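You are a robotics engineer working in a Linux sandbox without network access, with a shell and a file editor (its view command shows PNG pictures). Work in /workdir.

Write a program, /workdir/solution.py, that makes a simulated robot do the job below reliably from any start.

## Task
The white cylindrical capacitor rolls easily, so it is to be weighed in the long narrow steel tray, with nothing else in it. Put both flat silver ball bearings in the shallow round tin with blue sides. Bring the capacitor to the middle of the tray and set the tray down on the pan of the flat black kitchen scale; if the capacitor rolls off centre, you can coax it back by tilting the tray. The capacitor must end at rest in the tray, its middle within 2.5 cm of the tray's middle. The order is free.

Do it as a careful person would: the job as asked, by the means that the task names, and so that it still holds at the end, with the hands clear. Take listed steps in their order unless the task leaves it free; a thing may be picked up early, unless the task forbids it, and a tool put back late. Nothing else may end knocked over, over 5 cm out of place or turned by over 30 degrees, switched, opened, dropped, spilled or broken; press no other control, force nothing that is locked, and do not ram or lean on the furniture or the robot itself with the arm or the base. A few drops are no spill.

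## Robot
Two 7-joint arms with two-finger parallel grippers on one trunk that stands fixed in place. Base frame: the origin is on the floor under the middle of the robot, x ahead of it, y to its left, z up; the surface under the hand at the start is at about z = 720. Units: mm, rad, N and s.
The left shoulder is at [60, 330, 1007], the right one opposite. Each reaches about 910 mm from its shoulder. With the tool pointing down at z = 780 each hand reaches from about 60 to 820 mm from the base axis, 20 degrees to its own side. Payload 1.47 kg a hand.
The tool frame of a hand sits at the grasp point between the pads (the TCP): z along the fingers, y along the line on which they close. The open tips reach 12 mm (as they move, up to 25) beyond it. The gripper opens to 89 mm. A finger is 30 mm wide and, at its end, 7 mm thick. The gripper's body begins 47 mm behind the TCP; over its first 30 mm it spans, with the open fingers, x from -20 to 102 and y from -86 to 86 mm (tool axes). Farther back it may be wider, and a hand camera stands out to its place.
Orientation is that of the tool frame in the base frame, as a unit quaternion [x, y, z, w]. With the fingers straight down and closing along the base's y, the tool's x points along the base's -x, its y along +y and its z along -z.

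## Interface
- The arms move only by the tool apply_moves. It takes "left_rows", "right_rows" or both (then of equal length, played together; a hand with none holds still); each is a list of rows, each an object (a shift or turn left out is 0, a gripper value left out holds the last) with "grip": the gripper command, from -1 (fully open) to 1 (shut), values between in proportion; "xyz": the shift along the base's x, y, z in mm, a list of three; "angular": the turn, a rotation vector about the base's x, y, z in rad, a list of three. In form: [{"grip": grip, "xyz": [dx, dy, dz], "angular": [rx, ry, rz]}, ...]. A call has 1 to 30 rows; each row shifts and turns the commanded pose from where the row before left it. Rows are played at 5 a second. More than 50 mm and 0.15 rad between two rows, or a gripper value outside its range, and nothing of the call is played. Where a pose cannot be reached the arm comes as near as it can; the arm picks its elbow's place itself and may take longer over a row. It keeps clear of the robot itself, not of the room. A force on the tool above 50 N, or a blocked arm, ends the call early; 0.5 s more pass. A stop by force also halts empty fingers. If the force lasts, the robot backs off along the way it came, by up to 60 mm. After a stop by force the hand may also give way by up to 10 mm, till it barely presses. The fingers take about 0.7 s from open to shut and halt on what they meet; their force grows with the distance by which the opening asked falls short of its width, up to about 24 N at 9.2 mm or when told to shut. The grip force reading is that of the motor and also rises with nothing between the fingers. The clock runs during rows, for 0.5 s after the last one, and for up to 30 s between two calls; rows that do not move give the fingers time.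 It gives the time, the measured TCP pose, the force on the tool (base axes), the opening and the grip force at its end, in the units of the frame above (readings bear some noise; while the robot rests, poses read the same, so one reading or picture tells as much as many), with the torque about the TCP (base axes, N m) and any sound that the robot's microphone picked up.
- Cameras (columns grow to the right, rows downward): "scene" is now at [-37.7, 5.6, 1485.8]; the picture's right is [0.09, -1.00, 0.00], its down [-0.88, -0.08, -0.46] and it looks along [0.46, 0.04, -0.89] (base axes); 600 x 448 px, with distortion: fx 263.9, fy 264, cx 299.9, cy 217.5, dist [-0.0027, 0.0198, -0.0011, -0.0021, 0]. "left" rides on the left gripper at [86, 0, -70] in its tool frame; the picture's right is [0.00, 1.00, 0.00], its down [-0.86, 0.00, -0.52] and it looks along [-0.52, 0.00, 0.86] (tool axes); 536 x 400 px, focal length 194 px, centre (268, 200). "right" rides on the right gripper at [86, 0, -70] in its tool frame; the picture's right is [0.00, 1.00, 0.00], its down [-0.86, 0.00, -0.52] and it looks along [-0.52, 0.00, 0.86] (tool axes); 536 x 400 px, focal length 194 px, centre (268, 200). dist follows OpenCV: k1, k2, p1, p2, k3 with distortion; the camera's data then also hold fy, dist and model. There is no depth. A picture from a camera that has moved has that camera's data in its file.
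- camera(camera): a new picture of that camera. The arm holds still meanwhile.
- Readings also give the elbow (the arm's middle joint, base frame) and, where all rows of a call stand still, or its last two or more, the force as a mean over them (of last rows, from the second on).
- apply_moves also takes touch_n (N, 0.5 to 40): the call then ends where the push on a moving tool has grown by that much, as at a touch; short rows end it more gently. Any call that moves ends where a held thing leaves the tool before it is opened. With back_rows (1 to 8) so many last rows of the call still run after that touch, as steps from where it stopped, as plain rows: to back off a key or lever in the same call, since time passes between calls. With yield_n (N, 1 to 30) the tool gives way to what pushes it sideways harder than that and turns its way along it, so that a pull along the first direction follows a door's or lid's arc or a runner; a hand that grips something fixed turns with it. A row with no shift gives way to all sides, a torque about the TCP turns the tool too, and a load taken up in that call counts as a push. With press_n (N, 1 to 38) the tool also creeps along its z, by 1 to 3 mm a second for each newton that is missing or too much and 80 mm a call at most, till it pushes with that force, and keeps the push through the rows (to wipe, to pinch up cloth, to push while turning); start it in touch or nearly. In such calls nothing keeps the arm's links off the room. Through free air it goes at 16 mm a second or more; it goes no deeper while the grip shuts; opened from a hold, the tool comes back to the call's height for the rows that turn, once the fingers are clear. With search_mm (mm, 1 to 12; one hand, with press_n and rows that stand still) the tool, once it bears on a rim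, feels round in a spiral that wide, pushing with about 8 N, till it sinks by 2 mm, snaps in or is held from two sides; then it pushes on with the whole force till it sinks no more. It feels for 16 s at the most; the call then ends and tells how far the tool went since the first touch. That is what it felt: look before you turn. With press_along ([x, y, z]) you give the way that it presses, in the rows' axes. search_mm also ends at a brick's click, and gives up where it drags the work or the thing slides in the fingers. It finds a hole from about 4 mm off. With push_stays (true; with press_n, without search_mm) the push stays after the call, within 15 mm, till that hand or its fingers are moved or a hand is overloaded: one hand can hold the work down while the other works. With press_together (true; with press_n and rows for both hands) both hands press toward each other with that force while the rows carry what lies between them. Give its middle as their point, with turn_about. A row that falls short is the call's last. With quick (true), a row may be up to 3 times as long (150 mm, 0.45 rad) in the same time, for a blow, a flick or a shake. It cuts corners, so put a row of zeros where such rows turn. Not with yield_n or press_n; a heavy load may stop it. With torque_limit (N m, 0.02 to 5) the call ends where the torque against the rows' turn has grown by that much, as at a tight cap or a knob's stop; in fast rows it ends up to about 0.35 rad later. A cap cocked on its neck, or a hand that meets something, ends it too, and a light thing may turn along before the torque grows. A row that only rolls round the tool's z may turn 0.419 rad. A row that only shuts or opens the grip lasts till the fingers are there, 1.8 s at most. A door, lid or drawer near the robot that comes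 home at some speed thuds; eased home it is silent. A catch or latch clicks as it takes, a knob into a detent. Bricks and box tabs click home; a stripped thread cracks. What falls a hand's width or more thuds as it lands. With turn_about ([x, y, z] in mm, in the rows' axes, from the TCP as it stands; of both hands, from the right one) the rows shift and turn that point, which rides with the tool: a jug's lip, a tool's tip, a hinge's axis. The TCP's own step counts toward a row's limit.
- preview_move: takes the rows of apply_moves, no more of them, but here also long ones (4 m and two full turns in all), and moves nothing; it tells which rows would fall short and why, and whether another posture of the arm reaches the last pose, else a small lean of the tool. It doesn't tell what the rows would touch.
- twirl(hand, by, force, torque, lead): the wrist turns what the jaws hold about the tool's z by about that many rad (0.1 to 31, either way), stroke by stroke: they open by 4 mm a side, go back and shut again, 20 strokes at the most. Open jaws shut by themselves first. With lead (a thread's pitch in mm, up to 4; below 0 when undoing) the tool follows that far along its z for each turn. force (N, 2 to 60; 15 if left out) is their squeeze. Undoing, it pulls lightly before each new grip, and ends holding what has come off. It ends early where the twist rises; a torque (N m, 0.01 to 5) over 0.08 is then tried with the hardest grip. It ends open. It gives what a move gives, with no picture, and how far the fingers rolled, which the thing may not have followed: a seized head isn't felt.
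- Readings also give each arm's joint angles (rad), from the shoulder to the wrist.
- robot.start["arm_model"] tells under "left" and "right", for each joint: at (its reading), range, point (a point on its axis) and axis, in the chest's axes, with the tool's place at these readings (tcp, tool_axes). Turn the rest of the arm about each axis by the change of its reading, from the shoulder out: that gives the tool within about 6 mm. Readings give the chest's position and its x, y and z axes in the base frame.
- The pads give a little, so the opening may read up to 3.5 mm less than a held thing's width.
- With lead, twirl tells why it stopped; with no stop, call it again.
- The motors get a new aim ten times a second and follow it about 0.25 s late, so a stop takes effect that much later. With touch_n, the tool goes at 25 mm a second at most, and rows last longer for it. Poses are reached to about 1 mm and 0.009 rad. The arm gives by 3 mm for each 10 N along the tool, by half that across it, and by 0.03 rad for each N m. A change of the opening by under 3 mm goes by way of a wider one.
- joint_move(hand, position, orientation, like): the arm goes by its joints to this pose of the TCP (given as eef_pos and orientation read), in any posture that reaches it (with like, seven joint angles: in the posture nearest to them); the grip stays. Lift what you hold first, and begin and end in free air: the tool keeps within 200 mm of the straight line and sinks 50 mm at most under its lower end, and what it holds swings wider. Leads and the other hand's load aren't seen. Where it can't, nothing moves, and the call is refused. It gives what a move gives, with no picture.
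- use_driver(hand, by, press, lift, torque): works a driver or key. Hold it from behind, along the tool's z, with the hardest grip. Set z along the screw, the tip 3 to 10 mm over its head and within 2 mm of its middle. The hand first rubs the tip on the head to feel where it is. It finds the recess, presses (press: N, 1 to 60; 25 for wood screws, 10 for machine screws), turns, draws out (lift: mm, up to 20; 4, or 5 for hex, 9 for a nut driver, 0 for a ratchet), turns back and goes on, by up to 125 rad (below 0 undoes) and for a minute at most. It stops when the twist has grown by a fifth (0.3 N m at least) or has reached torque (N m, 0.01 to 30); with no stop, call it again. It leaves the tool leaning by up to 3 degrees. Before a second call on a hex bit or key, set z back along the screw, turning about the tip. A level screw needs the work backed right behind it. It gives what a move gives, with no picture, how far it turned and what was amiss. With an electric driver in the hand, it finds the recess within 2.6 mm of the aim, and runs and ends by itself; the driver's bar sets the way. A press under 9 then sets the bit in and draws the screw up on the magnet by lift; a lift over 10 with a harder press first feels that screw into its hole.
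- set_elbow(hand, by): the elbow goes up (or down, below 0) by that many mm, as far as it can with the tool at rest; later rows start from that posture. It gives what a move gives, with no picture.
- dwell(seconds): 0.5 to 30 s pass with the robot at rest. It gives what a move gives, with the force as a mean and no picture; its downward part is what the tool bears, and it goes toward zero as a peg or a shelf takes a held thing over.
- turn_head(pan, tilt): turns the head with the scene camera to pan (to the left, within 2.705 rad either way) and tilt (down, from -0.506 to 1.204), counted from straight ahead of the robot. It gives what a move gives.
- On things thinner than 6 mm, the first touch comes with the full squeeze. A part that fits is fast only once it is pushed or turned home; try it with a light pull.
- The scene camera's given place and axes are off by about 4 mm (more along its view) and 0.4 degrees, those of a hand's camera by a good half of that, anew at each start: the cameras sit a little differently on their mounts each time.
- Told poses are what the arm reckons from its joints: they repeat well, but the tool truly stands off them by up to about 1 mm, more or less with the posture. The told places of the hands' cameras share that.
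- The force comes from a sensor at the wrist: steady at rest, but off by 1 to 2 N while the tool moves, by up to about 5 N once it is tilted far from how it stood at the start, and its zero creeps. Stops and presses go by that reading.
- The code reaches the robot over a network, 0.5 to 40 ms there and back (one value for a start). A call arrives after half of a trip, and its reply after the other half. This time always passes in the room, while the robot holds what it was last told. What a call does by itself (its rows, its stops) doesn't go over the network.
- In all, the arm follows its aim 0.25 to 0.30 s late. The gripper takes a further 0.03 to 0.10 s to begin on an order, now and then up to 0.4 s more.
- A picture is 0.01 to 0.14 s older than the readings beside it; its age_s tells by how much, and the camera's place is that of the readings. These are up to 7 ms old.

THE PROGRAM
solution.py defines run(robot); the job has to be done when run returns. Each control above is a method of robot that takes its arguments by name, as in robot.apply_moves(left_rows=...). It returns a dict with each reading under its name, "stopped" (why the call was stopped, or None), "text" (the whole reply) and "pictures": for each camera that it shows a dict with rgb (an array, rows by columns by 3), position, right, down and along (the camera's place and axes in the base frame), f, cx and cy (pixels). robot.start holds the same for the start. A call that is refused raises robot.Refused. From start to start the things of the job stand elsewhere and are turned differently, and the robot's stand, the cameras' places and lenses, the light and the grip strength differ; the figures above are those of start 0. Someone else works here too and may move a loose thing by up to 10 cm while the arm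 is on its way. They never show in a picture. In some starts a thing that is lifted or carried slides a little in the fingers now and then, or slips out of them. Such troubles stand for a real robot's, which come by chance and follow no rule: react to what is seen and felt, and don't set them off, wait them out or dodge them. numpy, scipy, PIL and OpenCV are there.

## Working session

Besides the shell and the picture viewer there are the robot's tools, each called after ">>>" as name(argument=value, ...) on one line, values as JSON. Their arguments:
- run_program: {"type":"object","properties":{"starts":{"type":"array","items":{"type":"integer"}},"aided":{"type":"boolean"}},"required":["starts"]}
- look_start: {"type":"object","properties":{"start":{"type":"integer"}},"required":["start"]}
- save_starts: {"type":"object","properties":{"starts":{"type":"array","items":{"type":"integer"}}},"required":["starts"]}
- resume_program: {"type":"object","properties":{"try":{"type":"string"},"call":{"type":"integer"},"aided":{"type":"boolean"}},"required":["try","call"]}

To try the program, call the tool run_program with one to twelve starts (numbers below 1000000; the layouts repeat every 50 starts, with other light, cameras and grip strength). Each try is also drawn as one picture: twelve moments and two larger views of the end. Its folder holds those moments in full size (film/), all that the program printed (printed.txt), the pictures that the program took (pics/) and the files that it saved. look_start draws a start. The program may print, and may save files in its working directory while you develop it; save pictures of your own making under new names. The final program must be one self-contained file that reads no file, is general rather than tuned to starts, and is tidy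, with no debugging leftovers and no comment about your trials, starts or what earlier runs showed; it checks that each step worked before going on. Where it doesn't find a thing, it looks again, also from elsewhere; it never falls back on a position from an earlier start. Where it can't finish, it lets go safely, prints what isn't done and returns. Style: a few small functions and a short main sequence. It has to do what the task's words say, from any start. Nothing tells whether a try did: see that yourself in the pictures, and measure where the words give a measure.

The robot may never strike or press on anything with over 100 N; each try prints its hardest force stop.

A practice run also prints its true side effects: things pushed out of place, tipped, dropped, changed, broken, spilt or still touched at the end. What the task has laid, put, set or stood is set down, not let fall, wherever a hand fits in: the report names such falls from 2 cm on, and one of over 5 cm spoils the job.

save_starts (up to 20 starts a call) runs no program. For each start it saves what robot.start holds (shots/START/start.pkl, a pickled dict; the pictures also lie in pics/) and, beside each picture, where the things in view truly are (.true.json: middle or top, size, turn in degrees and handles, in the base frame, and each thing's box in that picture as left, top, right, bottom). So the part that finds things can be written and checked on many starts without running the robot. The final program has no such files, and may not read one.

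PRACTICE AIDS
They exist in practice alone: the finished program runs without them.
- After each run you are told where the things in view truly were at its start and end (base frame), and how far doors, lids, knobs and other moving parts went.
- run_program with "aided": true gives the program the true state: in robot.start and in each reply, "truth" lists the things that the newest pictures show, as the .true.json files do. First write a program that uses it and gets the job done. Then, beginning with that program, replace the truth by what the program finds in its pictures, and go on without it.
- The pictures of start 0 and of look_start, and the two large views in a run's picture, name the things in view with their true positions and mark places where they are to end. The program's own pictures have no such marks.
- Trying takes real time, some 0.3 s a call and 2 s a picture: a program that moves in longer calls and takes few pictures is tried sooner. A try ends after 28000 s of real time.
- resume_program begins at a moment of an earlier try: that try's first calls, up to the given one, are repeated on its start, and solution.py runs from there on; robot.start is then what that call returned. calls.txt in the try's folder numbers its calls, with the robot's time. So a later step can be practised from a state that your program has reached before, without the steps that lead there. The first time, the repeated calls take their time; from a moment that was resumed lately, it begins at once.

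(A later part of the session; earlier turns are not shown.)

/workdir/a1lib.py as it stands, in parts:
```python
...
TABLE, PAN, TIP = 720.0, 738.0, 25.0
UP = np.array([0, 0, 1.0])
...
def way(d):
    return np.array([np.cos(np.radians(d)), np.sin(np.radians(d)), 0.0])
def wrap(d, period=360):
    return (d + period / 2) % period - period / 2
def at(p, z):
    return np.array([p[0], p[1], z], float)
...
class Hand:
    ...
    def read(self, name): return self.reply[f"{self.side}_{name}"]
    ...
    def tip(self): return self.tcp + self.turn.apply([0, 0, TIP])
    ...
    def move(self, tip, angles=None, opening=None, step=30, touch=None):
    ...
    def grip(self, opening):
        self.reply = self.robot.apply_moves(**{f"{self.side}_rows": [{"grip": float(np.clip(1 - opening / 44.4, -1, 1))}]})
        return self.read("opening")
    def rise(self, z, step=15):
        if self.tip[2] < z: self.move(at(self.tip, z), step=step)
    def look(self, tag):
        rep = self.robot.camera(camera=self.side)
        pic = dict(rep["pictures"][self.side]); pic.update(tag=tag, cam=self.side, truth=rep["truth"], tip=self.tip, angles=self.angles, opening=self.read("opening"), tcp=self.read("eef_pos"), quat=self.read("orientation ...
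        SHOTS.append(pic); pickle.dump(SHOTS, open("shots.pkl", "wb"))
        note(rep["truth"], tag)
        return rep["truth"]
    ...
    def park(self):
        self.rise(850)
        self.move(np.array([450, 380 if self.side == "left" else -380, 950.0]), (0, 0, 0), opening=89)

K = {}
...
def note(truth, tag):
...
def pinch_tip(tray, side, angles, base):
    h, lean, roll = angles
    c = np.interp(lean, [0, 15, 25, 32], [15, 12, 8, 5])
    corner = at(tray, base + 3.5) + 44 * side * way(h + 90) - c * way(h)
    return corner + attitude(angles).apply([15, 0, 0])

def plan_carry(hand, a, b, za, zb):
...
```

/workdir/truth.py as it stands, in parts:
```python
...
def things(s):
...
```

```bash
cd /workdir; ls; ls runs; wc -l a1.py; cat a1.py
```

```text
a1.py
a1lib.py
base.py
crop.py
e1.py
e2.py
e3.py
e4.py
e5.py
kin.py
mont.py
pics
runs
sh.py
shots
solution.py
start0
truth.py
v
003_start0
004_start0
005_start10
006_start12
007_start1
007_start5
008_start5
220 a1.py
import itertools, pickle
import numpy as np
from scipy.spatial.transform import Rotation

TABLE, PAN, TIP = 720.0, 738.0, 25.0
UP = np.array([0, 0, 1.0])
SHOULDER = {"left": np.array([60, 330, 1007.0]), "right": np.array([60, -330, 1007.0])}
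SHOTS = []
class Trouble(Exception): pass

def way(d):
    return np.array([np.cos(np.radians(d)), np.sin(np.radians(d)), 0.0])
def wrap(d, period=360):
    return (d + period / 2) % period - period / 2
def at(p, z):
    return np.array([p[0], p[1], z], float)
def attitude(a):
    return Rotation.from_euler("ZXY", [a[0], a[2], -a[1]], degrees=True) * Rotation.from_euler("x", np.pi)

class Hand:
    def __init__(self, robot, side):
        self.robot, self.side, self.reply = robot, side, robot.start
        self.angles = np.array([-180.0 if side == "left" else 180.0, 0, 0])
        self.tcp = np.array(self.read("eef_pos")); self.turn = Rotation.from_quat(self.read("orientation"))
    def read(self, name): return self.reply[f"{self.side}_{name}"]
    @property
    def tip(self): return self.tcp + self.turn.apply([0, 0, TIP])
    def outward(self, p):
        d = p[:2] - SHOULDER[self.side][:2]
        return np.degrees(np.arctan2(d[1], d[0]))
    def reaches(self, tip, angles):
        z = attitude(angles).apply([0, 0, 1])
        v = tip - (247 + TIP) * z - SHOULDER[self.side]
        return np.hypot(np.linalg.norm(np.cross(v, z)) - 76, v @ z) < 634
    def move(self, tip, angles=None, opening=None, step=30, touch=None):
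        angles = self.angles if angles is None else np.array(angles, float)
        a0, p0 = self.angles, self.tip
        n = int(max(np.linalg.norm(tip - p0) / step, np.abs(angles - a0).sum() / min(6.5, step/3))) + 1
        poses = [(self.tcp, self.turn)]
        for s in np.linspace(0, 1, n + 1)[1:]:
            R = attitude(a0 + s * (angles - a0))
            poses.append((p0 + s * (tip - p0) - R.apply([0, 0, TIP]), R))
        rows = [{"xyz": (q - p).tolist(), "angular": (S * R.inv()).as_rotvec().tolist()} for (p, R), (q, S) in zip(poses, poses[1:])]
        if opening is not None: rows[0]["grip"] = float(np.clip(1 - opening / 44.4, -1, 1))
        for i in range(0, n, 30):
            self.reply = self.robot.apply_moves(**{f"{self.side}_rows": rows[i:i + 30]}, **({"touch_n": touch} if touch else {}))
            if self.reply["stopped"]: break
        got, R = np.array(self.read("eef_pos")), Rotation.from_quat(self.read("orientation"))
        if self.reply["stopped"]:
            self.tcp, self.turn = got, R
            self.angles = a0 + (angles - a0) * min(1, np.linalg.norm(self.tip - p0) / (np.linalg.norm(tip - p0) + 1e-6))
            if "as much as was asked" not in self.reply["stopped"]:
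                print("STOP", self.reply["stopped"]); raise Trouble(self.reply["stopped"])
            return False
        p, S = poses[-1]
        err = np.linalg.norm(got - p)
        if err > 3: print("short", self.side, (got - p).round(1), tip.round(), angles.round())
        k = 0.4 if err < 3 else 1
        self.tcp, self.turn = p + k * (got - p), Rotation.from_rotvec(k * (R * S.inv()).as_rotvec()) * S
        self.angles = angles
        return True
    def grip(self, opening):
        self.reply = self.robot.apply_moves(**{f"{self.side}_rows": [{"grip": float(np.clip(1 - opening / 44.4, -1, 1))}]})
        return self.read("opening")
    def rise(self, z, step=15):
        if self.tip[2] < z: self.move(at(self.tip, z), step=step)
    def look(self, tag):
        rep = self.robot.camera(camera=self.side)
        pic = dict(rep["pictures"][self.side]); pic.update(tag=tag, cam=self.side, truth=rep["truth"], tip=self.tip, angles=self.angles, opening=self.read("opening"), tcp=self.read("eef_pos"), quat=self.read("orientation"))
        SHOTS.append(pic); pickle.dump(SHOTS, open("shots.pkl", "wb"))
        note(rep["truth"], tag)
        return rep["truth"]
    def view(self, p, height, tag, heading=None):
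        h = self.outward(p) if heading is None else heading
        for back in range(20, 300, 20):
            tip = at(p - back * way(self.outward(p)), TABLE + height)
            if self.reaches(tip, (h, 25, 0)): break
        self.rise(800); self.move(tip, (h, 25, 0), opening=89)
        return self.look(tag)
    def park(self):
        self.rise(850)
        self.move(np.array([450, 380 if self.side == "left" else -380, 950.0]), (0, 0, 0), opening=89)

K = {}
NAMES = {"shallow liner tin": "tin", "new fan capacitor": "cap", "steel iron tray": "tray", "kitchen scale pan": "pan"}
def note(truth, tag):
    new = {}
    for t in truth:
        if t["name"] == "ball bearing": new.setdefault("b", []).append(np.array(t["centre"] + [t["tilt"]]))
        elif t["name"] in NAMES and ("centre" in t or t["name"].endswith("pan")):
            new[NAMES[t["name"]]] = np.array(t.get("centre", t.get("top")) + [t["yaw"], t.get("tilt", 0)])
    ch = {k: np.array(v).astype(int).tolist() for k, v in new.items() if k not in K or np.shape(v) != np.shape(K[k]) or np.abs(np.array(v) - np.array(K[k])).max() > 1}
    if ch: print("  ", tag, ch)
    K.update(new)

def bearing_grasp(hand, p):
    h = hand.outward(p)
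    for lean in range(0, 31, 3):
        r = np.radians(lean)
        tip = at(p, TABLE + 3.5 + 15 * np.sin(r)) + way(h) * (15 * np.cos(r) - 6 / np.cos(r) + 5.5 * np.tan(r))
        if hand.reaches(tip, (h, lean, 0)) and hand.reaches(tip + 70 * UP, (h, lean, 0)): return tip, (h, lean, 0)

def loose():
    return [b[:3] for b in K["b"] if np.linalg.norm(b[:2] - K["tin"][:2]) > 30]

def move_bearing(hand, first):
    hand.view(K["tin"][:3], 130, "tin view")
    hand.view(K["tray"][:3], 150, "tray view")
    p = min(loose(), key=lambda b: -np.linalg.norm(b - SHOULDER["left"]))
    for _ in range(3):
        tip, angles = bearing_grasp(hand, p)
        hand.move(tip + 60 * UP, angles, opening=47); hand.look("over bearing")
        q = min(loose(), key=lambda b: np.linalg.norm(b - p))
        if np.linalg.norm(q - p) < 5: break
        p = q
    hand.move(tip + 18 * UP); hand.move(tip - 4 * UP, step=3, touch=3); hand.move(hand.tip + 1.3 * UP)
    print("bearing grasp", np.round(angles), "dz", round(hand.tip[2] - tip[2], 1), "width", hand.grip(0))
    held = hand.turn.inv().apply(at(p, TABLE + 7.5) - hand.tip)
    hand.move(hand.tip + 40 * UP, step=10); hand.look("held")
    h = hand.outward(K["tin"]) + (90 if first else -90)
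    def spot(off, z): return at(K["tin"][:3] - off * way(h), z + 5.5) - attitude((h, 0, 0)).apply(held)
    hand.move(spot(10, 765), (h, 0, 0), step=20); hand.look("over tin")
    hand.move(spot(10, 765)); hand.move(spot(10, 750))
    hand.move(spot(10 if first else 7, 724 if first else 735), step=3, touch=9); z1 = hand.tip[2] - spot(0, 724)[2]
    hand.look("levelled")
    z = 724 + z1 + 1
    hand.move(spot(10, z), step=3); hand.move(spot(21.5, z), step=2); hand.look("aside")
    hand.move(spot(20.5, 723), step=2, touch=3)
    print("in tin", round(z1, 1), round(hand.tip[2] - spot(0, 724)[2], 1)); hand.look("down")
    hand.grip(39); hand.rise(790, 8); hand.look("released")

def cap_grasp(hand, p, yaw, z):
    opts = []
    for h, lean, roll in itertools.product([wrap(yaw), wrap(yaw + 180)], range(0, 26, 5), range(-12, 13, 4)):
        if abs(wrap(h - hand.outward(p))) > 130: continue
        tip = at(p, z + 5 + 15 * np.sin(np.radians(lean)) / 2)
        if hand.reaches(tip, (h, lean, roll)) and hand.reaches(tip + 60 * UP, (h, lean, roll)):
            opts.append((lean + 1.5 * abs(roll) + abs(wrap(h - hand.outward(p))) / 30, (h, lean, roll)))
    return min(opts)[1] if opts else None

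def centre_cap(hand, base):
    for _ in range(3):
        cap = K["cap"]
        angles = cap_grasp(hand, cap[:3], cap[3], base + 2)
        hand.rise(800); hand.move(at(cap, base + 75), angles, opening=38); hand.look("over cap")
        if np.linalg.norm(K["cap"][:2] - cap[:2]) < 5: break
    cap, tray = K["cap"], K["tray"]
    h, lean, roll = angles
    low = 15 * np.sin(np.radians(lean)) + 26 * abs(np.sin(np.radians(roll)))
    shift = way(h) * (0.2 * lean)
    u = way(tray[3]); on_axis = tray[:3] + u * ((cap[:3] - tray[:3]) @ u)
    hand.move(at(cap, base + 35 + low) + shift); hand.move(at(cap, base + 16.5 + low) + shift, step=3, touch=5)
    hand.move(at(on_axis, base + 16.5 + low) + shift, step=1.5); hand.look("caged")
    hand.move(at(on_axis, base + 4 + low) + shift, step=3, touch=4)
    print("cap grasp", np.round(angles), hand.grip(0)); z = hand.tip[2]
    hand.move(hand.tip + 8 * UP, step=4)
    a2 = (h + wrap(tray[3] - h, 180), lean, roll)
    print("reach middle", hand.reaches(at(tray, z), a2))
    hand.move(at(tray, z + 8) + shift, a2, step=12); hand.move(at(tray, z - 2) + shift, step=1.5, touch=2)
    hand.grip(29); hand.grip(36); hand.rise(base + 75, 6); hand.look("cap placed")

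def pinch_tip(tray, side, angles, base):
    h, lean, roll = angles
    c = np.interp(lean, [0, 15, 25, 32], [15, 12, 8, 5])
    corner = at(tray, base + 3.5) + 44 * side * way(h + 90) - c * way(h)
    return corner + attitude(angles).apply([15, 0, 0])

def plan_carry(hand, a, b, za, zb):
    opts = []
    for flip, side, lean, roll in itertools.product((0, 180), (1, -1), range(0, 31, 5), (6, 9)):
        h = wrap(a[3] + flip); A = (h, lean, -side * roll); B = (h + wrap(b[3] - h, 180), lean, -side * roll)
        ta, tb = pinch_tip(a, side, A, za), pinch_tip(b, side, B, zb)
        if max(abs(A[0] - hand.outward(ta)), abs(B[0] - hand.outward(tb))) > 140: continue
        if all(hand.reaches(t + dz * UP, X) for t, X in ((ta, A), (tb, B)) for dz in (0, 50)):
            opts.append((lean + (roll - 6) / 2 + np.linalg.norm(tb - SHOULDER[hand.side]) / 5 + abs(h - hand.outward(ta)) / 30, side, A, B))
    return min(opts)[1:] if opts else None

def carry(hand, goal, zb):
    for _ in range(3):
        tray = K["tray"]
        side, A, B = plan_carry(hand, tray, goal, TABLE, zb)
        ta = pinch_tip(tray, side, A, TABLE)
        hand.rise(810); hand.move(ta + 75 * UP, A, opening=18); hand.look("over tray")
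        if np.linalg.norm(K["tray"][:2] - tray[:2]) < 5: break
    hand.move(ta + 20 * UP); hand.move(ta - 4 * UP, step=3, touch=4); hand.move(hand.tip + 1 * UP)
    print("pinch", hand.side, side, np.round(A), np.round(B), "dz", round(hand.tip[2] - ta[2], 1), hand.grip(0)); dz = hand.tip[2] - ta[2]
    hand.move(hand.tip + 33 * UP, step=4); hand.look("tray up"); print(hand.read("wrist_force"), hand.read("ft_torque"))
    tb = pinch_tip(goal, side, B, zb) + dz * UP
    hand.move(at(tb, hand.tip[2]), B, step=12); hand.look("tray over"); print(hand.read("wrist_force"), hand.read("ft_torque"))
    hand.move(tb + 6 * UP, step=4); hand.move(tb - 3 * UP, step=1.5, touch=6); print("set", round(hand.tip[2] - tb[2], 1), hand.read("wrist_force"))
    hand.look("tray down"); hand.grip(7); hand.rise(zb + 75, 5); hand.look("tray let go")

def stage():
    pan, tin = K["pan"], K["tin"]
    return np.array([max(pan[0] + 10, tin[0] + 95), pan[1] + 230, 0, pan[3]])

def run(robot):
    left, right = Hand(robot, "left"), Hand(robot, "right")
    note(robot.start["truth"], "start")
    right.park()
    left.move(np.array([520, 150, 960.0]), (-15, 25, 0)); left.look("survey")
    left.move(np.array([640, 50, 940.0]), (-25, 25, 0)); left.look("survey2")
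    def near():
        carry(left, stage(), TABLE); left.view(K["tray"][:3], 150, "tray view")
    try:
        if not all(bearing_grasp(left, b) for b in loose()): near()
        for first in (True, False): move_bearing(left, first)
        left.view(K["tin"][:3], 130, "tin view"); left.view(K["tray"][:3], 150, "tray view")
        if not cap_grasp(left, K["cap"][:3], K["cap"][3], 722): near()
        centre_cap(left, TABLE); left.view(K["tray"][:3], 150, "tray view")
        if not plan_carry(right, K["tray"], K["pan"], TABLE, PAN): near()
        left.park()
        right.view(K["pan"][:3], 200, "scale view"); right.view(K["tray"][:3], 150, "tray view")
        carry(right, K["pan"], PAN)
        right.view(K["pan"][:3], 150, "on scale")
        if np.linalg.norm(K["cap"][:2] - K["tray"][:2]) > 10: centre_cap(right, PAN)
        right.view(K["pan"][:3], 150, "final"); right.park()
    except Trouble:
        for hand in (left, right): hand.look("trouble"); hand.rise(800); hand.look("trouble2")
    print("END cap off", np.linalg.norm(K["cap"][:2] - K["tray"][:2]).round(), "tray off", np.linalg.norm(K["pan"][:2] - K["tray"][:2]).round())
```

```bash
cd /workdir; cat e5.py; cat sh.py; cat truth.py; cat mont.py; cat kin.py
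```

```text
def run(robot):
    left, right = Hand(robot, "left"), Hand(robot, "right")
    note(robot.start["truth"], "start")
    hand=left
    left.move(np.array([640, 50, 900.0]), (-25, 25, 0))
    for lean,roll in [(15,6),(15,6),(15,9),(15,3),(25,6),(20,6)]:
        tray=K["tray"]; A=(wrap(tray[3]+180),lean,roll); ta=pinch_tip(tray,-1,A,TABLE)
        hand.move(ta + 40 * UP, A, opening=18)
        hand.move(ta + 20 * UP); hand.move(ta - 4 * UP, step=3, touch=4); hand.move(hand.tip + 1 * UP)
        print("pinch", np.round(A), "dz", round(hand.tip[2] - ta[2], 1), hand.grip(0), hand.read("finger_force")); t=hand.tip
        try:
            for dz in (4,10,20,33):
                hand.move(t+dz*UP,step=4); print(dz,hand.read("wrist_force"), hand.read("ft_torque"),hand.read("opening"),hand.read("finger_force")); hand.look("up")
            hand.move(t+4*UP,step=4); hand.move(t-4*UP,step=2,touch=6)
        except Trouble: pass
        hand.grip(8); hand.rise(770); hand.look("end")
import pickle,sys,glob,cv2
from mont import *
d=sorted(glob.glob('runs/*'))[-1] if len(sys.argv)<2 or sys.argv[1]=='-' else sys.argv[1]
S=pickle.load(open(d+'/shots.pkl','rb'))
if len(sys.argv)>2: S=eval('S['+sys.argv[2]+']') if ':' in sys.argv[2] else [S[int(i)] for i in sys.argv[2].split(',')]
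mont([s['rgb'][:350,:536,::-1] for s in S],3,'v/a.png',[s['tag'] for s in S])
import json,pickle,sys,glob
def things(s):
    out=[]
    seen=set()
    for c in ['scene','left','right']:
        for t in json.load(open(f'shots/{s}/pics/000_{c}.true.json'))['things']:
            k=(t['name'],tuple(t.get('centre',t.get('top'))))
            if k not in seen:
                seen.add(k); out.append(t)
    return out
if __name__=='__main__':
  for s in range(30):
    st=pickle.load(open(f'shots/{s}/start.pkl','rb'))
    print('---',s,st['left_eef_pos'],st['right_eef_pos'],st['head pan, tilt'],st['chest position'],st['chest axes'][0])
    for t in sorted(things(s),key=lambda t:t['name']):
        if 'film' in t['name'] or 'wedge' in t['name']: continue
        print('   ',t['name'],t.get('centre',t.get('top')),t.get('size'),t.get('yaw'),t.get('foot_top_z'))
import cv2,numpy as np,sys
def mont(ims,cols,dst,labels=None):
    h=max(i.shape[0] for i in ims); w=max(i.shape[1] for i in ims)
    rows=(len(ims)+cols-1)//cols
    out=np.zeros((rows*h,cols*w,3),np.uint8)
    for k,i in enumerate(ims):
        if i.ndim==2: i=cv2.cvtColor(i,cv2.COLOR_GRAY2BGR)
        i=i.copy()
        if labels: cv2.putText(i,str(labels[k]),(4,16),0,0.5,(0,255,255),1)
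        out[k//cols*h:k//cols*h+i.shape[0],k%cols*w:k%cols*w+i.shape[1]]=i
    cv2.imwrite(dst,out)
import numpy as np,pickle
from scipy.spatial.transform import Rotation as Ro
from scipy.optimize import least_squares
st=pickle.load(open('/workdir/shots/0/start.pkl','rb'))
M=st['arm_model']; CH=np.array(st['chest position'])
def fk(h,q,pts=False):
    m=M[h]; R=np.eye(3); t=np.zeros(3); P=[]
    for i in range(7):
        a=np.array(m['axis'][i]); p=np.array(m['point'][i]); P.append(R@p+t+CH)
        Ri=Ro.from_rotvec(a/np.linalg.norm(a)*(q[i]-m['at'][i])).as_matrix()
        t=R@(p-Ri@p)+t; R=R@Ri
    o=(R@np.array(m['tcp'])+t+CH, R@np.array(m['tool_axes']).T)
    return o+(P,) if pts else o
def ik(h,p,R,q0=None):
    m=M[h]; lo,hi=np.array(m['range']).T
    q0=np.array(m['at']) if q0 is None else q0
    def f(q):
        a,B=fk(h,q)
        return np.r_[a-p,200*Ro.from_matrix(B@R.T).as_rotvec(),0.01*(q-q0)]
    r=least_squares(f,np.clip(q0,lo+1e-3,hi-1e-3),bounds=(lo,hi))
    return r.x,np.linalg.norm(r.fun[:6])
def pose(az,lean):
    # camera on the far side, fingers leaning toward azimuth az
    return (Ro.from_euler('z',az)*Ro.from_euler('y',-lean)*Ro.from_euler('x',np.pi)).as_matrix()
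if __name__=='__main__':
    for h in M:
        P=np.array(M[h]['point']); print(h,np.linalg.norm(np.diff(P,axis=0),axis=1),np.linalg.norm(P[6]-M[h]['tcp']))
    q0=np.array(M['left']['at']); q0[6]+=np.pi
    for z in (740,800,860):
      for lean in (0,5,10,15,20,25,30,35,40,45,55):
        az=np.radians(-20); lo,hi=600,950
        for _ in range(8):
            d=(lo+hi)/2
            q,e=ik('left',np.array([60+d*np.cos(az),330+d*np.sin(az),z]),pose(az,np.radians(lean)),q0)
            if e<0.3: lo=d; qq=q
            else: hi=d
        print(z,lean,round(lo),qq.round(2))
```

View /workdir/start0/pics/000_scene.png

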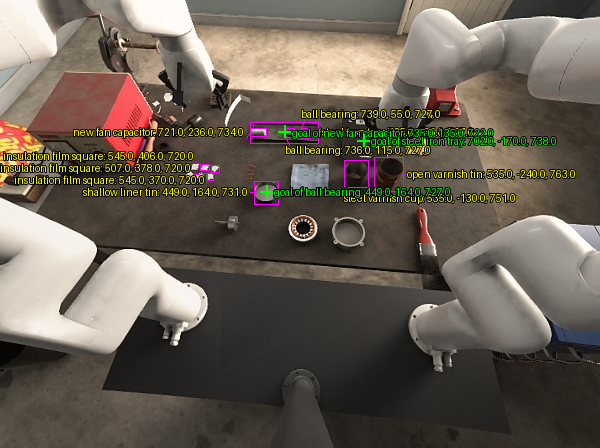

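```bash
cd /workdir; cat runs/008_start5/printed.txt | cut -c1-160 | head -80; python3 - <<'E'
from truth import *
import numpy as np
for s in range(30):
    T={t['name']:t for t in things(s)}
    p=T['kitchen scale pan']['top']; t=T['steel iron tray']; n=T['shallow liner tin']['centre']; c=T['new fan capacitor']['centre']
    o=np.array([702-p[0],-220-p[1]])
    print(s,'pan',p[:2],'tray',t['centre'][:2],t['yaw'],'tin',n[:2],'cap',c[:2],'| scene tray',(np.array(t['centre'][:2])+o).round(),'tin',(np.array(n[:2])+o).round())
E
```

```text
   start {'b': [[805, 68, 727, 0], [855, 35, 727, 0]], 'tin': [557, 104, 731, -136, 0], 'cap': [698, 126, 734, 147, 0], 'tray': [788, 78, 727, 147, 0], 'pan': [
pinch [-33.  15.   6.] dz -0.0 2.8 17.8
4 [0.0, 0.0, -4.2] [-0.13, 0.13, 0.01] 2.8 17.9
   up {'b': [[805, 66, 728, 1], [855, 32, 728, 1]], 'cap': [697, 123, 736, 146, 14]}
10 [-0.2, -0.2, -4.4] [-0.13, 0.06, 0.03] 4.0 19.4
   up {'b': [[805, 66, 733, 7], [855, 33, 733, 7]], 'cap': [722, 159, 736, 146, 172], 'tray': [789, 77, 733, 146, 7]}
20 [-0.5, -0.5, -4.8] [-0.09, -0.02, 0.03] 4.8 19.8
   up {'b': [[805, 66, 738, 12], [855, 32, 737, 12]], 'cap': [722, 159, 739, 146, 167], 'tray': [788, 77, 737, 146, 12]}
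33 [-1.0, 0.2, -3.2] [-0.06, 0.02, 0.04] 3.2 18.8
   up {'b': [[806, 67, 740, 19], [856, 34, 739, 19]], 'cap': [722, 158, 738, 145, 161], 'tray': [787, 75, 741, 145, 19]}
   end {'b': [[813, 76, 727, 0], [863, 43, 727, 0]], 'cap': [708, 137, 735, 145, 46], 'tray': [790, 78, 727, 145, 0]}
pinch [-35.  15.   6.] dz 0.1 2.8 18.6
4 [-0.3, -0.3, -4.4] [-0.07, 0.1, 0.04] 2.8 18.4
   up {'cap': [709, 139, 735, 144, 48]}
10 [0.3, 0.2, -4.5] [-0.17, 0.04, 0.02] 4.0 19.0
   up {'b': [[813, 74, 731, 7], [863, 40, 731, 7]], 'cap': [727, 161, 736, 144, 172], 'tray': [791, 77, 732, 144, 7]}
20 [-0.1, 0.1, -4.7] [-0.17, 0.04, 0.03] 4.8 19.2
   up {'b': [[813, 74, 735, 13], [863, 41, 734, 13]], 'cap': [727, 161, 737, 144, 166], 'tray': [790, 77, 737, 144, 13]}
33 [0.2, 0.1, -3.4] [0.0, 0.0, 0.04] 3.2 18.9
   up {'b': [[812, 73, 737, 18], [862, 39, 736, 18]], 'cap': [726, 160, 738, 144, 162], 'tray': [789, 75, 741, 144, 18]}
   end {'b': [[815, 76, 727, 0], [865, 42, 727, 0]], 'cap': [712, 139, 735, 143, 45], 'tray': [792, 77, 727, 143, 0]}
pinch [-37.  15.   9.] dz 0.7 3.2 18.8
4 [-0.4, 0.1, -4.1] [-0.17, 0.05, 0.02] 3.2 18.8
   up {'cap': [712, 140, 735, 143, 48]}
10 [0.1, 0.5, -4.3] [-0.17, 0.03, 0.03] 4.0 19.2
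   up {'b': [[816, 74, 731, 6], [865, 40, 731, 6]], 'cap': [731, 163, 736, 142, 172], 'tray': [792, 76, 732, 142, 6]}
20 [0.0, -0.2, -3.3] [-0.05, 0.02, 0.06] 3.6 19.1
   up {'b': [[816, 74, 734, 11], [865, 39, 733, 11]], 'cap': [732, 162, 737, 142, 167], 'tray': [792, 76, 736, 142, 11]}
STOP stopped in row 4 (left hand): the held thing left the tool; the commanded pose is now the measured one
   end {'b': [[824, 83, 727, 0], [866, 40, 727, 0]], 'cap': [694, 114, 734, 142, 98], 'tray': [792, 75, 727, 142, 0]}
pinch [-38.  15.   3.] dz 0.0 2.4 18.5
4 [-0.6, 0.1, -4.3] [-0.15, 0.05, 0.03] 2.4 18.1
   up {'cap': [696, 116, 736, 142, 85]}
10 [-0.5, 0.7, -4.1] [-0.2, -0.04, 0.03] 3.6 18.5
   up {'b': [[824, 82, 730, 7], [866, 39, 731, 7]], 'cap': [733, 162, 736, 141, 167], 'tray': [793, 75, 732, 141, 7]}
20 [0.0, -0.1, -4.5] [-0.12, 0.03, 0.03] 4.4 19.4
   up {'b': [[823, 81, 732, 13], [866, 38, 733, 13]], 'cap': [733, 162, 737, 141, 161], 'tray': [792, 74, 737, 141, 13]}
33 [0.0, 0.0, -3.3] [-0.04, -0.03, 0.07] 3.2 18.7
   up {'b': [[822, 79, 733, 18], [868, 41, 733, 18]], 'cap': [732, 160, 738, 141, 157], 'tray': [791, 72, 741, 141, 18]}
   end {'b': [[825, 81, 727, 0], [872, 43, 727, 0]], 'cap': [735, 162, 734, 141, 174], 'tray': [794, 74, 727, 141, 0]}
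pinch [-39.  25.   6.] dz -0.4 2.8 18.4
short left [-0.5  0.1 -3.5] [770.  36. 733.] [-39.  25.   6.]
4 [-0.5, -0.3, -4.7] [-0.08, 0.12, 0.04] 3.2 18.2
   up {'cap': [736, 163, 735, 140, 172]}
10 [-0.1, -0.2, -4.9] [-0.12, 0.07, 0.04] 4.4 19.2
   up {'b': [[825, 80, 730, 8], [872, 42, 730, 8]], 'cap': [736, 162, 736, 140, 165], 'tray': [794, 74, 733, 140, 8]}
20 [-0.4, 0.0, -4.5] [-0.09, 0.06, 0.06] 4.8 19.5
   up {'b': [[825, 79, 732, 14], [871, 41, 732, 14]], 'cap': [736, 161, 737, 140, 159], 'tray': [793, 73, 737, 140, 14]}
33 [-0.3, 0.4, -3.1] [-0.04, 0.04, 0.01] 3.2 18.8
   up {'b': [[824, 78, 733, 18], [870, 40, 733, 18]], 'cap': [735, 161, 738, 140, 154], 'tray': [793, 72, 741, 140, 18]}
short left [ 1.  -0.   3.7] [770.  36. 733.] [-39.  25.   6.]
   end {'b': [[828, 80, 727, 0], [873, 41, 727, 0]], 'cap': [740, 164, 734, 139, 171], 'tray': [796, 74, 727, 139, 0]}
pinch [-41.  20.   6.] dz 0.1 2.8 18.6
short left [-1.1  0.5 -3.3] [770.  37. 733.] [-41.  20.   6.]
4 [-0.4, 0.1, -4.3] [-0.1, 0.11, 0.05] 2.8 18.1
10 [-0.3, -0.2, -4.3] [-0.13, 0.08, 0.03] 4.0 19.4
   up {'b': [[828, 79, 730, 8], [873, 39, 730, 8]], 'cap': [742, 164, 736, 138, 163], 'tray': [796, 73, 733, 138, 8]}
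20 [-0.3, -0.2, -4.0] [-0.11, 0.06, 0.03] 4.4 19.1
   up {'b': [[827, 78, 732, 13], [872, 38, 732, 13]], 'cap': [741, 164, 737, 138, 158], 'tray': [795, 73, 737, 138, 13]}
STOP stopped in row 4 (left hand): the held thing left the tool; the commanded pose is now the measured one
   end {'b': [[827, 77, 727, 0], [871, 37, 727, 0]], 'cap': [699, 116, 735, 138, 86], 'tray': [795, 72, 727, 138, 0]}
0 pan [702.0, -170.0] tray [735.0, 135.0] 93.0 tin [449.0, 164.0] cap [721.0, 236.0] | scene tray [735.  85.] tin [449. 114.]
1 pan [752.0, -220.0] tray [770.0, 70.0] 90.0 tin [669.0, 105.0] cap [761.0, 171.0] | scene tray [720.  70.] tin [619. 105.]
2 pan [702.0, -270.0] tray [676.0, 46.0] 83.0 tin [446.0, 88.0] cap [680.0, 148.0] | scene tray [676.  96.] tin [446. 138.]
3 pan [752.0, -220.0] tray [801.0, 89.0] 93.0 tin [630.0, 112.0] cap [788.0, 190.0] | scene tray [751.  89.] tin [580. 112.]
4 pan [702.0, -220.0] tray [773.0, 66.0] 52.0 tin [561.0, 91.0] cap [829.0, 151.0] | scene tray [773.  66.] tin [561.  91.]
5 pan [702.0, -220.0] tray [788.0, 78.0] 147.0 tin [557.0, 104.0] cap [698.0, 126.0] | scene tray [788.  78.] tin [557. 104.]
6 pan [752.0, -170.0] tray [770.0, 120.0] 90.0 tin [550.0, 157.0] cap [761.0, 221.0] | scene tray [720.  70.] tin [500. 107.]
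7 pan [702.0, -270.0] tray [674.0, 21.0] 98.0 tin [547.0, 38.0] cap [651.0, 120.0] | scene tray [674.  71.] tin [547.  88.]
8 pan [752.0, -220.0] tray [763.0, 42.0] 112.0 tin [489.0, 100.0] cap [717.0, 133.0] | scene tray [713.  42.] tin [439. 100.]
9 pan [702.0, -220.0] tray [753.0, 72.0] 137.0 tin [502.0, 111.0] cap [674.0, 135.0] | scene tray [753.  72.] tin [502. 111.]
10 pan [702.0, -220.0] tray [671.0, 93.0] 80.0 tin [448.0, 155.0] cap [680.0, 194.0] | scene tray [671.  93.] tin [448. 155.]
11 pan [702.0, -220.0] tray [732.0, 58.0] 93.0 tin [447.0, 101.0] cap [718.0, 159.0] | scene tray [732.  58.] tin [447. 101.]
12 pan [702.0, -170.0] tray [720.0, 120.0] 90.0 tin [467.0, 158.0] cap [711.0, 221.0] | scene tray [720.  70.] tin [467. 108.]
13 pan [702.0, -220.0] tray [783.0, 78.0] 141.0 tin [566.0, 97.0] cap [699.0, 135.0] | scene tray [783.  78.] tin [566.  97.]
14 pan [702.0, -220.0] tray [766.0, 48.0] 110.0 tin [475.0, 100.0] cap [724.0, 140.0] | scene tray [766.  48.] tin [475. 100.]
15 pan [752.0, -220.0] tray [797.0, 107.0] 101.0 tin [524.0, 121.0] cap [769.0, 205.0] | scene tray [747. 107.] tin [474. 121.]
16 pan [752.0, -220.0] tray [799.0, 83.0] 51.0 tin [606.0, 106.0] cap [856.0, 167.0] | scene tray [749.  83.] tin [556. 106.]
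17 pan [702.0, -220.0] tray [720.0, 70.0] 90.0 tin [468.0, 99.0] cap [711.0, 171.0] | scene tray [720.  70.] tin [468.  99.]
18 pan [702.0, -170.0] tray [748.0, 115.0] 86.0 tin [455.0, 162.0] cap [747.0, 216.0] | scene tray [748.  65.] tin [455. 112.]
19 pan [702.0, -220.0] tray [720.0, 70.0] 90.0 tin [417.0, 91.0] cap [711.0, 171.0] | scene tray [720.  70.] tin [417.  91.]
20 pan [702.0, -220.0] tray [664.0, 61.0] 95.0 tin [450.0, 106.0] cap [646.0, 161.0] | scene tray [664.  61.] tin [450. 106.]
21 pan [702.0, -220.0] tray [720.0, 70.0] 90.0 tin [600.0, 110.0] cap [711.0, 171.0] | scene tray [720.  70.] tin [600. 110.]
22 pan [702.0, -270.0] tray [770.0, -9.0] 91.0 tin [655.0, 28.0] cap [759.0, 92.0] | scene tray [770.  41.] tin [655.  78.]
23 pan [702.0, -170.0] tray [682.0, 119.0] 86.0 tin [561.0, 157.0] cap [681.0, 221.0] | scene tray [682.  69.] tin [561. 107.]
24 pan [702.0, -220.0] tray [720.0, 70.0] 90.0 tin [592.0, 106.0] cap [711.0, 171.0] | scene tray [720.  70.] tin [592. 106.]
25 pan [702.0, -270.0] tray [789.0, 3.0] 91.0 tin [581.0, 46.0] cap [778.0, 104.0] | scene tray [789.  53.] tin [581.  96.]
26 pan [702.0, -270.0] tray [792.0, 46.0] 86.0 tin [535.0, 60.0] cap [791.0, 148.0] | scene tray [792.  96.] tin [535. 110.]
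27 pan [702.0, -220.0] tray [720.0, 70.0] 90.0 tin [516.0, 122.0] cap [711.0, 171.0] | scene tray [720.  70.] tin [516. 122.]
28 pan [702.0, -270.0] tray [673.0, -18.0] 80.0 tin [475.0, 48.0] cap [682.0, 83.0] | scene tray [673.  32.] tin [475.  98.]
29 pan [702.0, -220.0] tray [720.0, 70.0] 90.0 tin [559.0, 99.0] cap [711.0, 171.0] | scene tray [720.  70.] tin [559.  99.]
```

```bash
cd /workdir; cat > e6.py <<'E'
def drag(hand, goal):
    tray = K["tray"]
    side, A, B = plan_carry(hand, tray, goal, TABLE, TABLE)
    A = (A[0], A[1], A[2]); ta = pinch_tip(tray, side, A, TABLE)
    hand.rise(810); hand.move(ta + 75 * UP, A, opening=18)
    hand.move(ta + 20 * UP); hand.move(ta - 4 * UP, step=3, touch=4); hand.move(hand.tip + 1 * UP)
    print("pinch", side, np.round(A), np.round(B), hand.grip(0), hand.read("finger_force"))
    tb = pinch_tip(goal, side, B, TABLE)
    hand.move(at(tb, hand.tip[2] + 1), B, step=8); print(hand.read("wrist_force"), hand.read("ft_torque")); hand.look("dragged")
    hand.grip(8); hand.rise(790, 5); hand.look("let go")

def run(robot):
    left, right = Hand(robot, "left"), Hand(robot, "right")
    note(robot.start["truth"], "start")
    hand=left; right.park()
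    left.move(np.array([640, 50, 900.0]), (-25, 25, 0))
    drag(left, np.array([690, 90, 0, 90.]))
    for lean,up,off in [(0,1,0),(0,4,0),(0,6,0),(15,1.5,0),(25,1.5,0),(0,4,-20)]:
        tray=K["tray"]; A=(wrap(tray[3]+180),lean,0)
        r=np.radians(lean)
        ta=at(tray,722+15*np.sin(r)+6.5)+way(A[0])*(10*np.sin(r)+off+5)
        hand.move(ta + 40 * UP, A, opening=62)
        hand.move(ta + 15 * UP); hand.move(ta - 9 * UP, step=3, touch=4); hand.move(hand.tip + up * UP)
        print("spread", np.round(A), up, "dz", round(hand.tip[2] - ta[2], 1), hand.read("opening"), hand.grip(89), hand.read("finger_force"), hand.read("wrist_force")); t=hand.tip
        try:
            for dz in (10,33):
                hand.move(t+dz*UP,step=4); print(dz,hand.read("wrist_force"), hand.read("ft_torque"),hand.read("opening"),hand.read("finger_force")); hand.look("up")
            hand.move(t+4*UP,step=4); hand.move(t-8*UP,step=2,touch=6)
        except Trouble: pass
        hand.grip(62); hand.rise(770); hand.look("end")
E
cat a1lib.py e6.py > solution.py
```

```text
(no output)
```

>>> run_program(starts=[5], aided=true)

```text
start 5: the program crashed; ended at 95 s after 67 calls; force stops 0; side effects: steel iron tray was let fall 3 cm into its place; picture: runs/009_start5/film.png
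truly, at the start (base frame, mm): ball bearing middle [805.0, 68.0, 727.0], turned 147.0 degrees; shallow liner tin middle [557.0, 104.0, 731.0], turned -136.0 degrees; ball bearing middle [855.0, 35.0, 727.0], turned 147.0 degrees; new fan capacitor middle [698.0, 126.0, 734.0], turned 147.0 degrees; steel iron tray top [788.0, 78.0, 722.0], turned 147.0 degrees; steel iron tray middle [788.0, 78.0, 727.0], turned 147.0 degrees; kitchen scale pan top [702.0, -220.0, 738.0], turned 90.0 degrees; steel varnish cup middle [535.0, -180.0, 751.0], turned 90.0 degrees; open varnish tin middle [535.0, -290.0, 763.0], turned 90.0 degrees; kitchen scale middle [720.0, -220.0, 729.0], turned 90.0 degrees; wiping rag middle [534.0, -27.0, 723.0], its own corners [[595.0, -90.0, 723.0], [584.0, 38.0, 723.0], [476.0, 35.0, 724.0], [487.0, -93.0, 723.0]], 100% lying open; kitchen scale tare button middle [806.0, -165.0, 739.0], slid to -0.0 (shut 0.0, open 2.0); fan rotor middle [320.0, 219.0, 743.0], turned 90.0 degrees; fibre slot wedge middle [508.0, 189.0, 721.0], turned 104.0 degrees; fibre slot wedge middle [527.0, 185.0, 721.0], turned 96.0 degrees; fibre slot wedge middle [546.0, 189.0, 721.0], turned 88.0 degrees
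truly, at the end (base frame, mm): ball bearing middle [714.0, 71.0, 727.0], turned 89.0 degrees; shallow liner tin middle [557.0, 104.0, 731.0], turned -136.0 degrees; ball bearing middle [714.0, 14.0, 727.0], turned 91.0 degrees; new fan capacitor middle [691.0, 241.0, 736.0], turned -88.0 degrees; steel iron tray top [714.0, 96.0, 722.0], turned 91.0 degrees; steel iron tray middle [714.0, 96.0, 727.0], turned 91.0 degrees; kitchen scale pan top [702.0, -220.0, 738.0], turned 90.0 degrees; fibre slot wedge middle [546.0, 189.0, 721.0], turned 88.0 degrees; fibre slot wedge middle [527.0, 185.0, 721.0], turned 96.0 degrees; wiping rag middle [534.0, -27.0, 723.0], its own corners [[595.0, -90.0, 723.0], [584.0, 38.0, 723.0], [476.0, 35.0, 724.0], [487.0, -93.0, 723.0]], 100% lying open; fibre slot wedge middle [508.0, 189.0, 721.0], turned 104.0 degrees; open varnish tin middle [535.0, -290.0, 763.0], turned 90.0 degrees; insulation film strip middle [852.0, 305.0, 732.0], its own corners [[899.0, 249.0, 720.0], [752.0, 322.0, 720.0], [752.0, 322.0, 744.0], [899.0, 249.0, 744.0]], 15% lying open; paint brush middle [320.0, -400.0, 728.0], turned -180.0 degrees; insulation film square middle [545.0, 320.0, 720.0], its own corners [[550.0, 304.0, 720.0], [561.0, 324.0, 720.0], [540.0, 336.0, 720.0], [529.0, 316.0, 720.0]], 100% lying open; kitchen scale middle [720.0, -220.0, 729.0], turned 90.0 degrees
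truly, parts that move: kitchen scale tare button slides from 0 (shut) to 2 (open) mm: -0 at the start, -0 to -0 on the way, -0 at the end
5.   6.] [-90.  15.   6.] 2.8 18.3
[0.8, -0.4, 0.1] [0.0, 0.14, 0.06]
   dragged {'b': [[690, 71, 727, 0], [689, 11, 727, 0]], 'cap': [675, 192, 735, 90, 26], 'tray': [690, 91, 727, 90, 0]}
spread [-90.   0.   0.] 1 dz -5.0 62.0 88.8 0.0 [0.4, 0.2, 0.2]
10 [0.1, 0.2, 0.0] [-0.02, 0.01, 0.0] 88.8 0.1
   up {'cap': [674, 193, 735, 91, 21], 'tray': [688, 92, 727, 90, 0]}
33 [0.2, 0.0, 0.0] [0.01, 0.04, 0.01] 88.8 0.0
   end {'b': [[700, 70, 727, 0], [700, 10, 727, 0]], 'cap': [680, 191, 735, 90, 50], 'tray': [700, 90, 727, 90, 0]}
spread [-90.   0.   0.] 4 dz -1.6 62.0 88.8 0.1 [0.1, -0.1, 0.3]
10 [0.0, 0.0, -0.1] [0.01, 0.01, 0.0] 88.8 0.0
33 [-0.1, 0.4, 0.2] [-0.05, -0.01, 0.01] 88.8 0.0
short left [ 0.6 -0.2  3.1] [700.  85. 719.] [-90.   0.   0.]
short left [-0.6  0.5 -4.1] [700.  84. 770.] [-90.   0.   0.]
   end {'b': [[708, 69, 727, 0], [708, 9, 727, 0]], 'cap': [683, 190, 735, 90, 71], 'tray': [708, 89, 727, 90, 0]}
short left [ 1.  -0.5  3.4] [708.  84. 720.] [-90.   0.   0.]
short left [-0.3 -0.3 -3. ] [709.  84. 729.] [-90.   0.   0.]
spread [-90.   0.   0.] 6 dz -2.6 62.0 88.8 0.1 [0.4, 0.2, 0.1]
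10 [0.3, 0.2, 0.1] [-0.02, 0.05, 0.0] 88.8 0.1
33 [0.3, 0.1, -0.1] [-0.01, 0.05, 0.0] 88.8 0.0
   end {'b': [[716, 68, 727, 0], [716, 8, 727, 0]], 'cap': [688, 189, 735, 90, 86], 'tray': [717, 88, 727, 90, 0]}
spread [-90.  15.   0.] 1.5 dz -7.4 62.0 89.2 0.1 [0.8, 0.4, 1.8]
10 [0.2, 0.2, 0.0] [-0.02, 0.04, 0.0] 88.8 0.0
   up {'cap': [688, 190, 735, 90, 90]}
33 [0.0, 0.2, 0.1] [-0.01, 0.0, 0.01] 88.8 0.1
STOP stopped in row 3 (left hand): the held thing left the tool; the commanded pose is now the measured one
Traceback (most recent call last):
  File "solution.py", line 226, in run
    hand.grip(62); hand.rise(770); hand.look("end")
                   ~~~~~~~~~^^^^^
  File "solution.py", line 66, in rise
    if self.tip[2] < z: self.move(at(self.tip, z), step=step)
                        ~~~~~~~~~^^^^^^^^^^^^^^^^^^^^^^^^^^^^
  File "solution.py", line 53, in move
    print("STOP", self.reply["stopped"]); raise Trouble(self.reply["stopped"])
                                          ^^^^^^^^^^^^^^^^^^^^^^^^^^^^^^^^^^^^
<run_path>.Trouble: stopped in row 3 (left hand): the held thing left the tool; the commanded pose is now the measured one
```

```bash
cd /workdir; cut -c1-150 runs/009_start5/printed.txt | head -8; python3 sh.py - 0,1,2,3,4,5
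```

```text
   start {'b': [[805, 68, 727, 0], [855, 35, 727, 0]], 'tin': [557, 104, 731, -136, 0], 'cap': [698, 126, 734, 147, 0], 'tray': [788, 78, 727, 147, 0]
pinch -1 [-33.  15.   6.] [-90.  15.   6.] 2.8 18.3
[0.8, -0.4, 0.1] [0.0, 0.14, 0.06]
   dragged {'b': [[690, 71, 727, 0], [689, 11, 727, 0]], 'cap': [675, 192, 735, 90, 26], 'tray': [690, 91, 727, 90, 0]}
spread [-90.   0.   0.] 1 dz -5.0 62.0 88.8 0.0 [0.4, 0.2, 0.2]
10 [0.1, 0.2, 0.0] [-0.02, 0.01, 0.0] 88.8 0.1
   up {'cap': [674, 193, 735, 91, 21], 'tray': [688, 92, 727, 90, 0]}
33 [0.2, 0.0, 0.0] [0.01, 0.04, 0.01] 88.8 0.0
```

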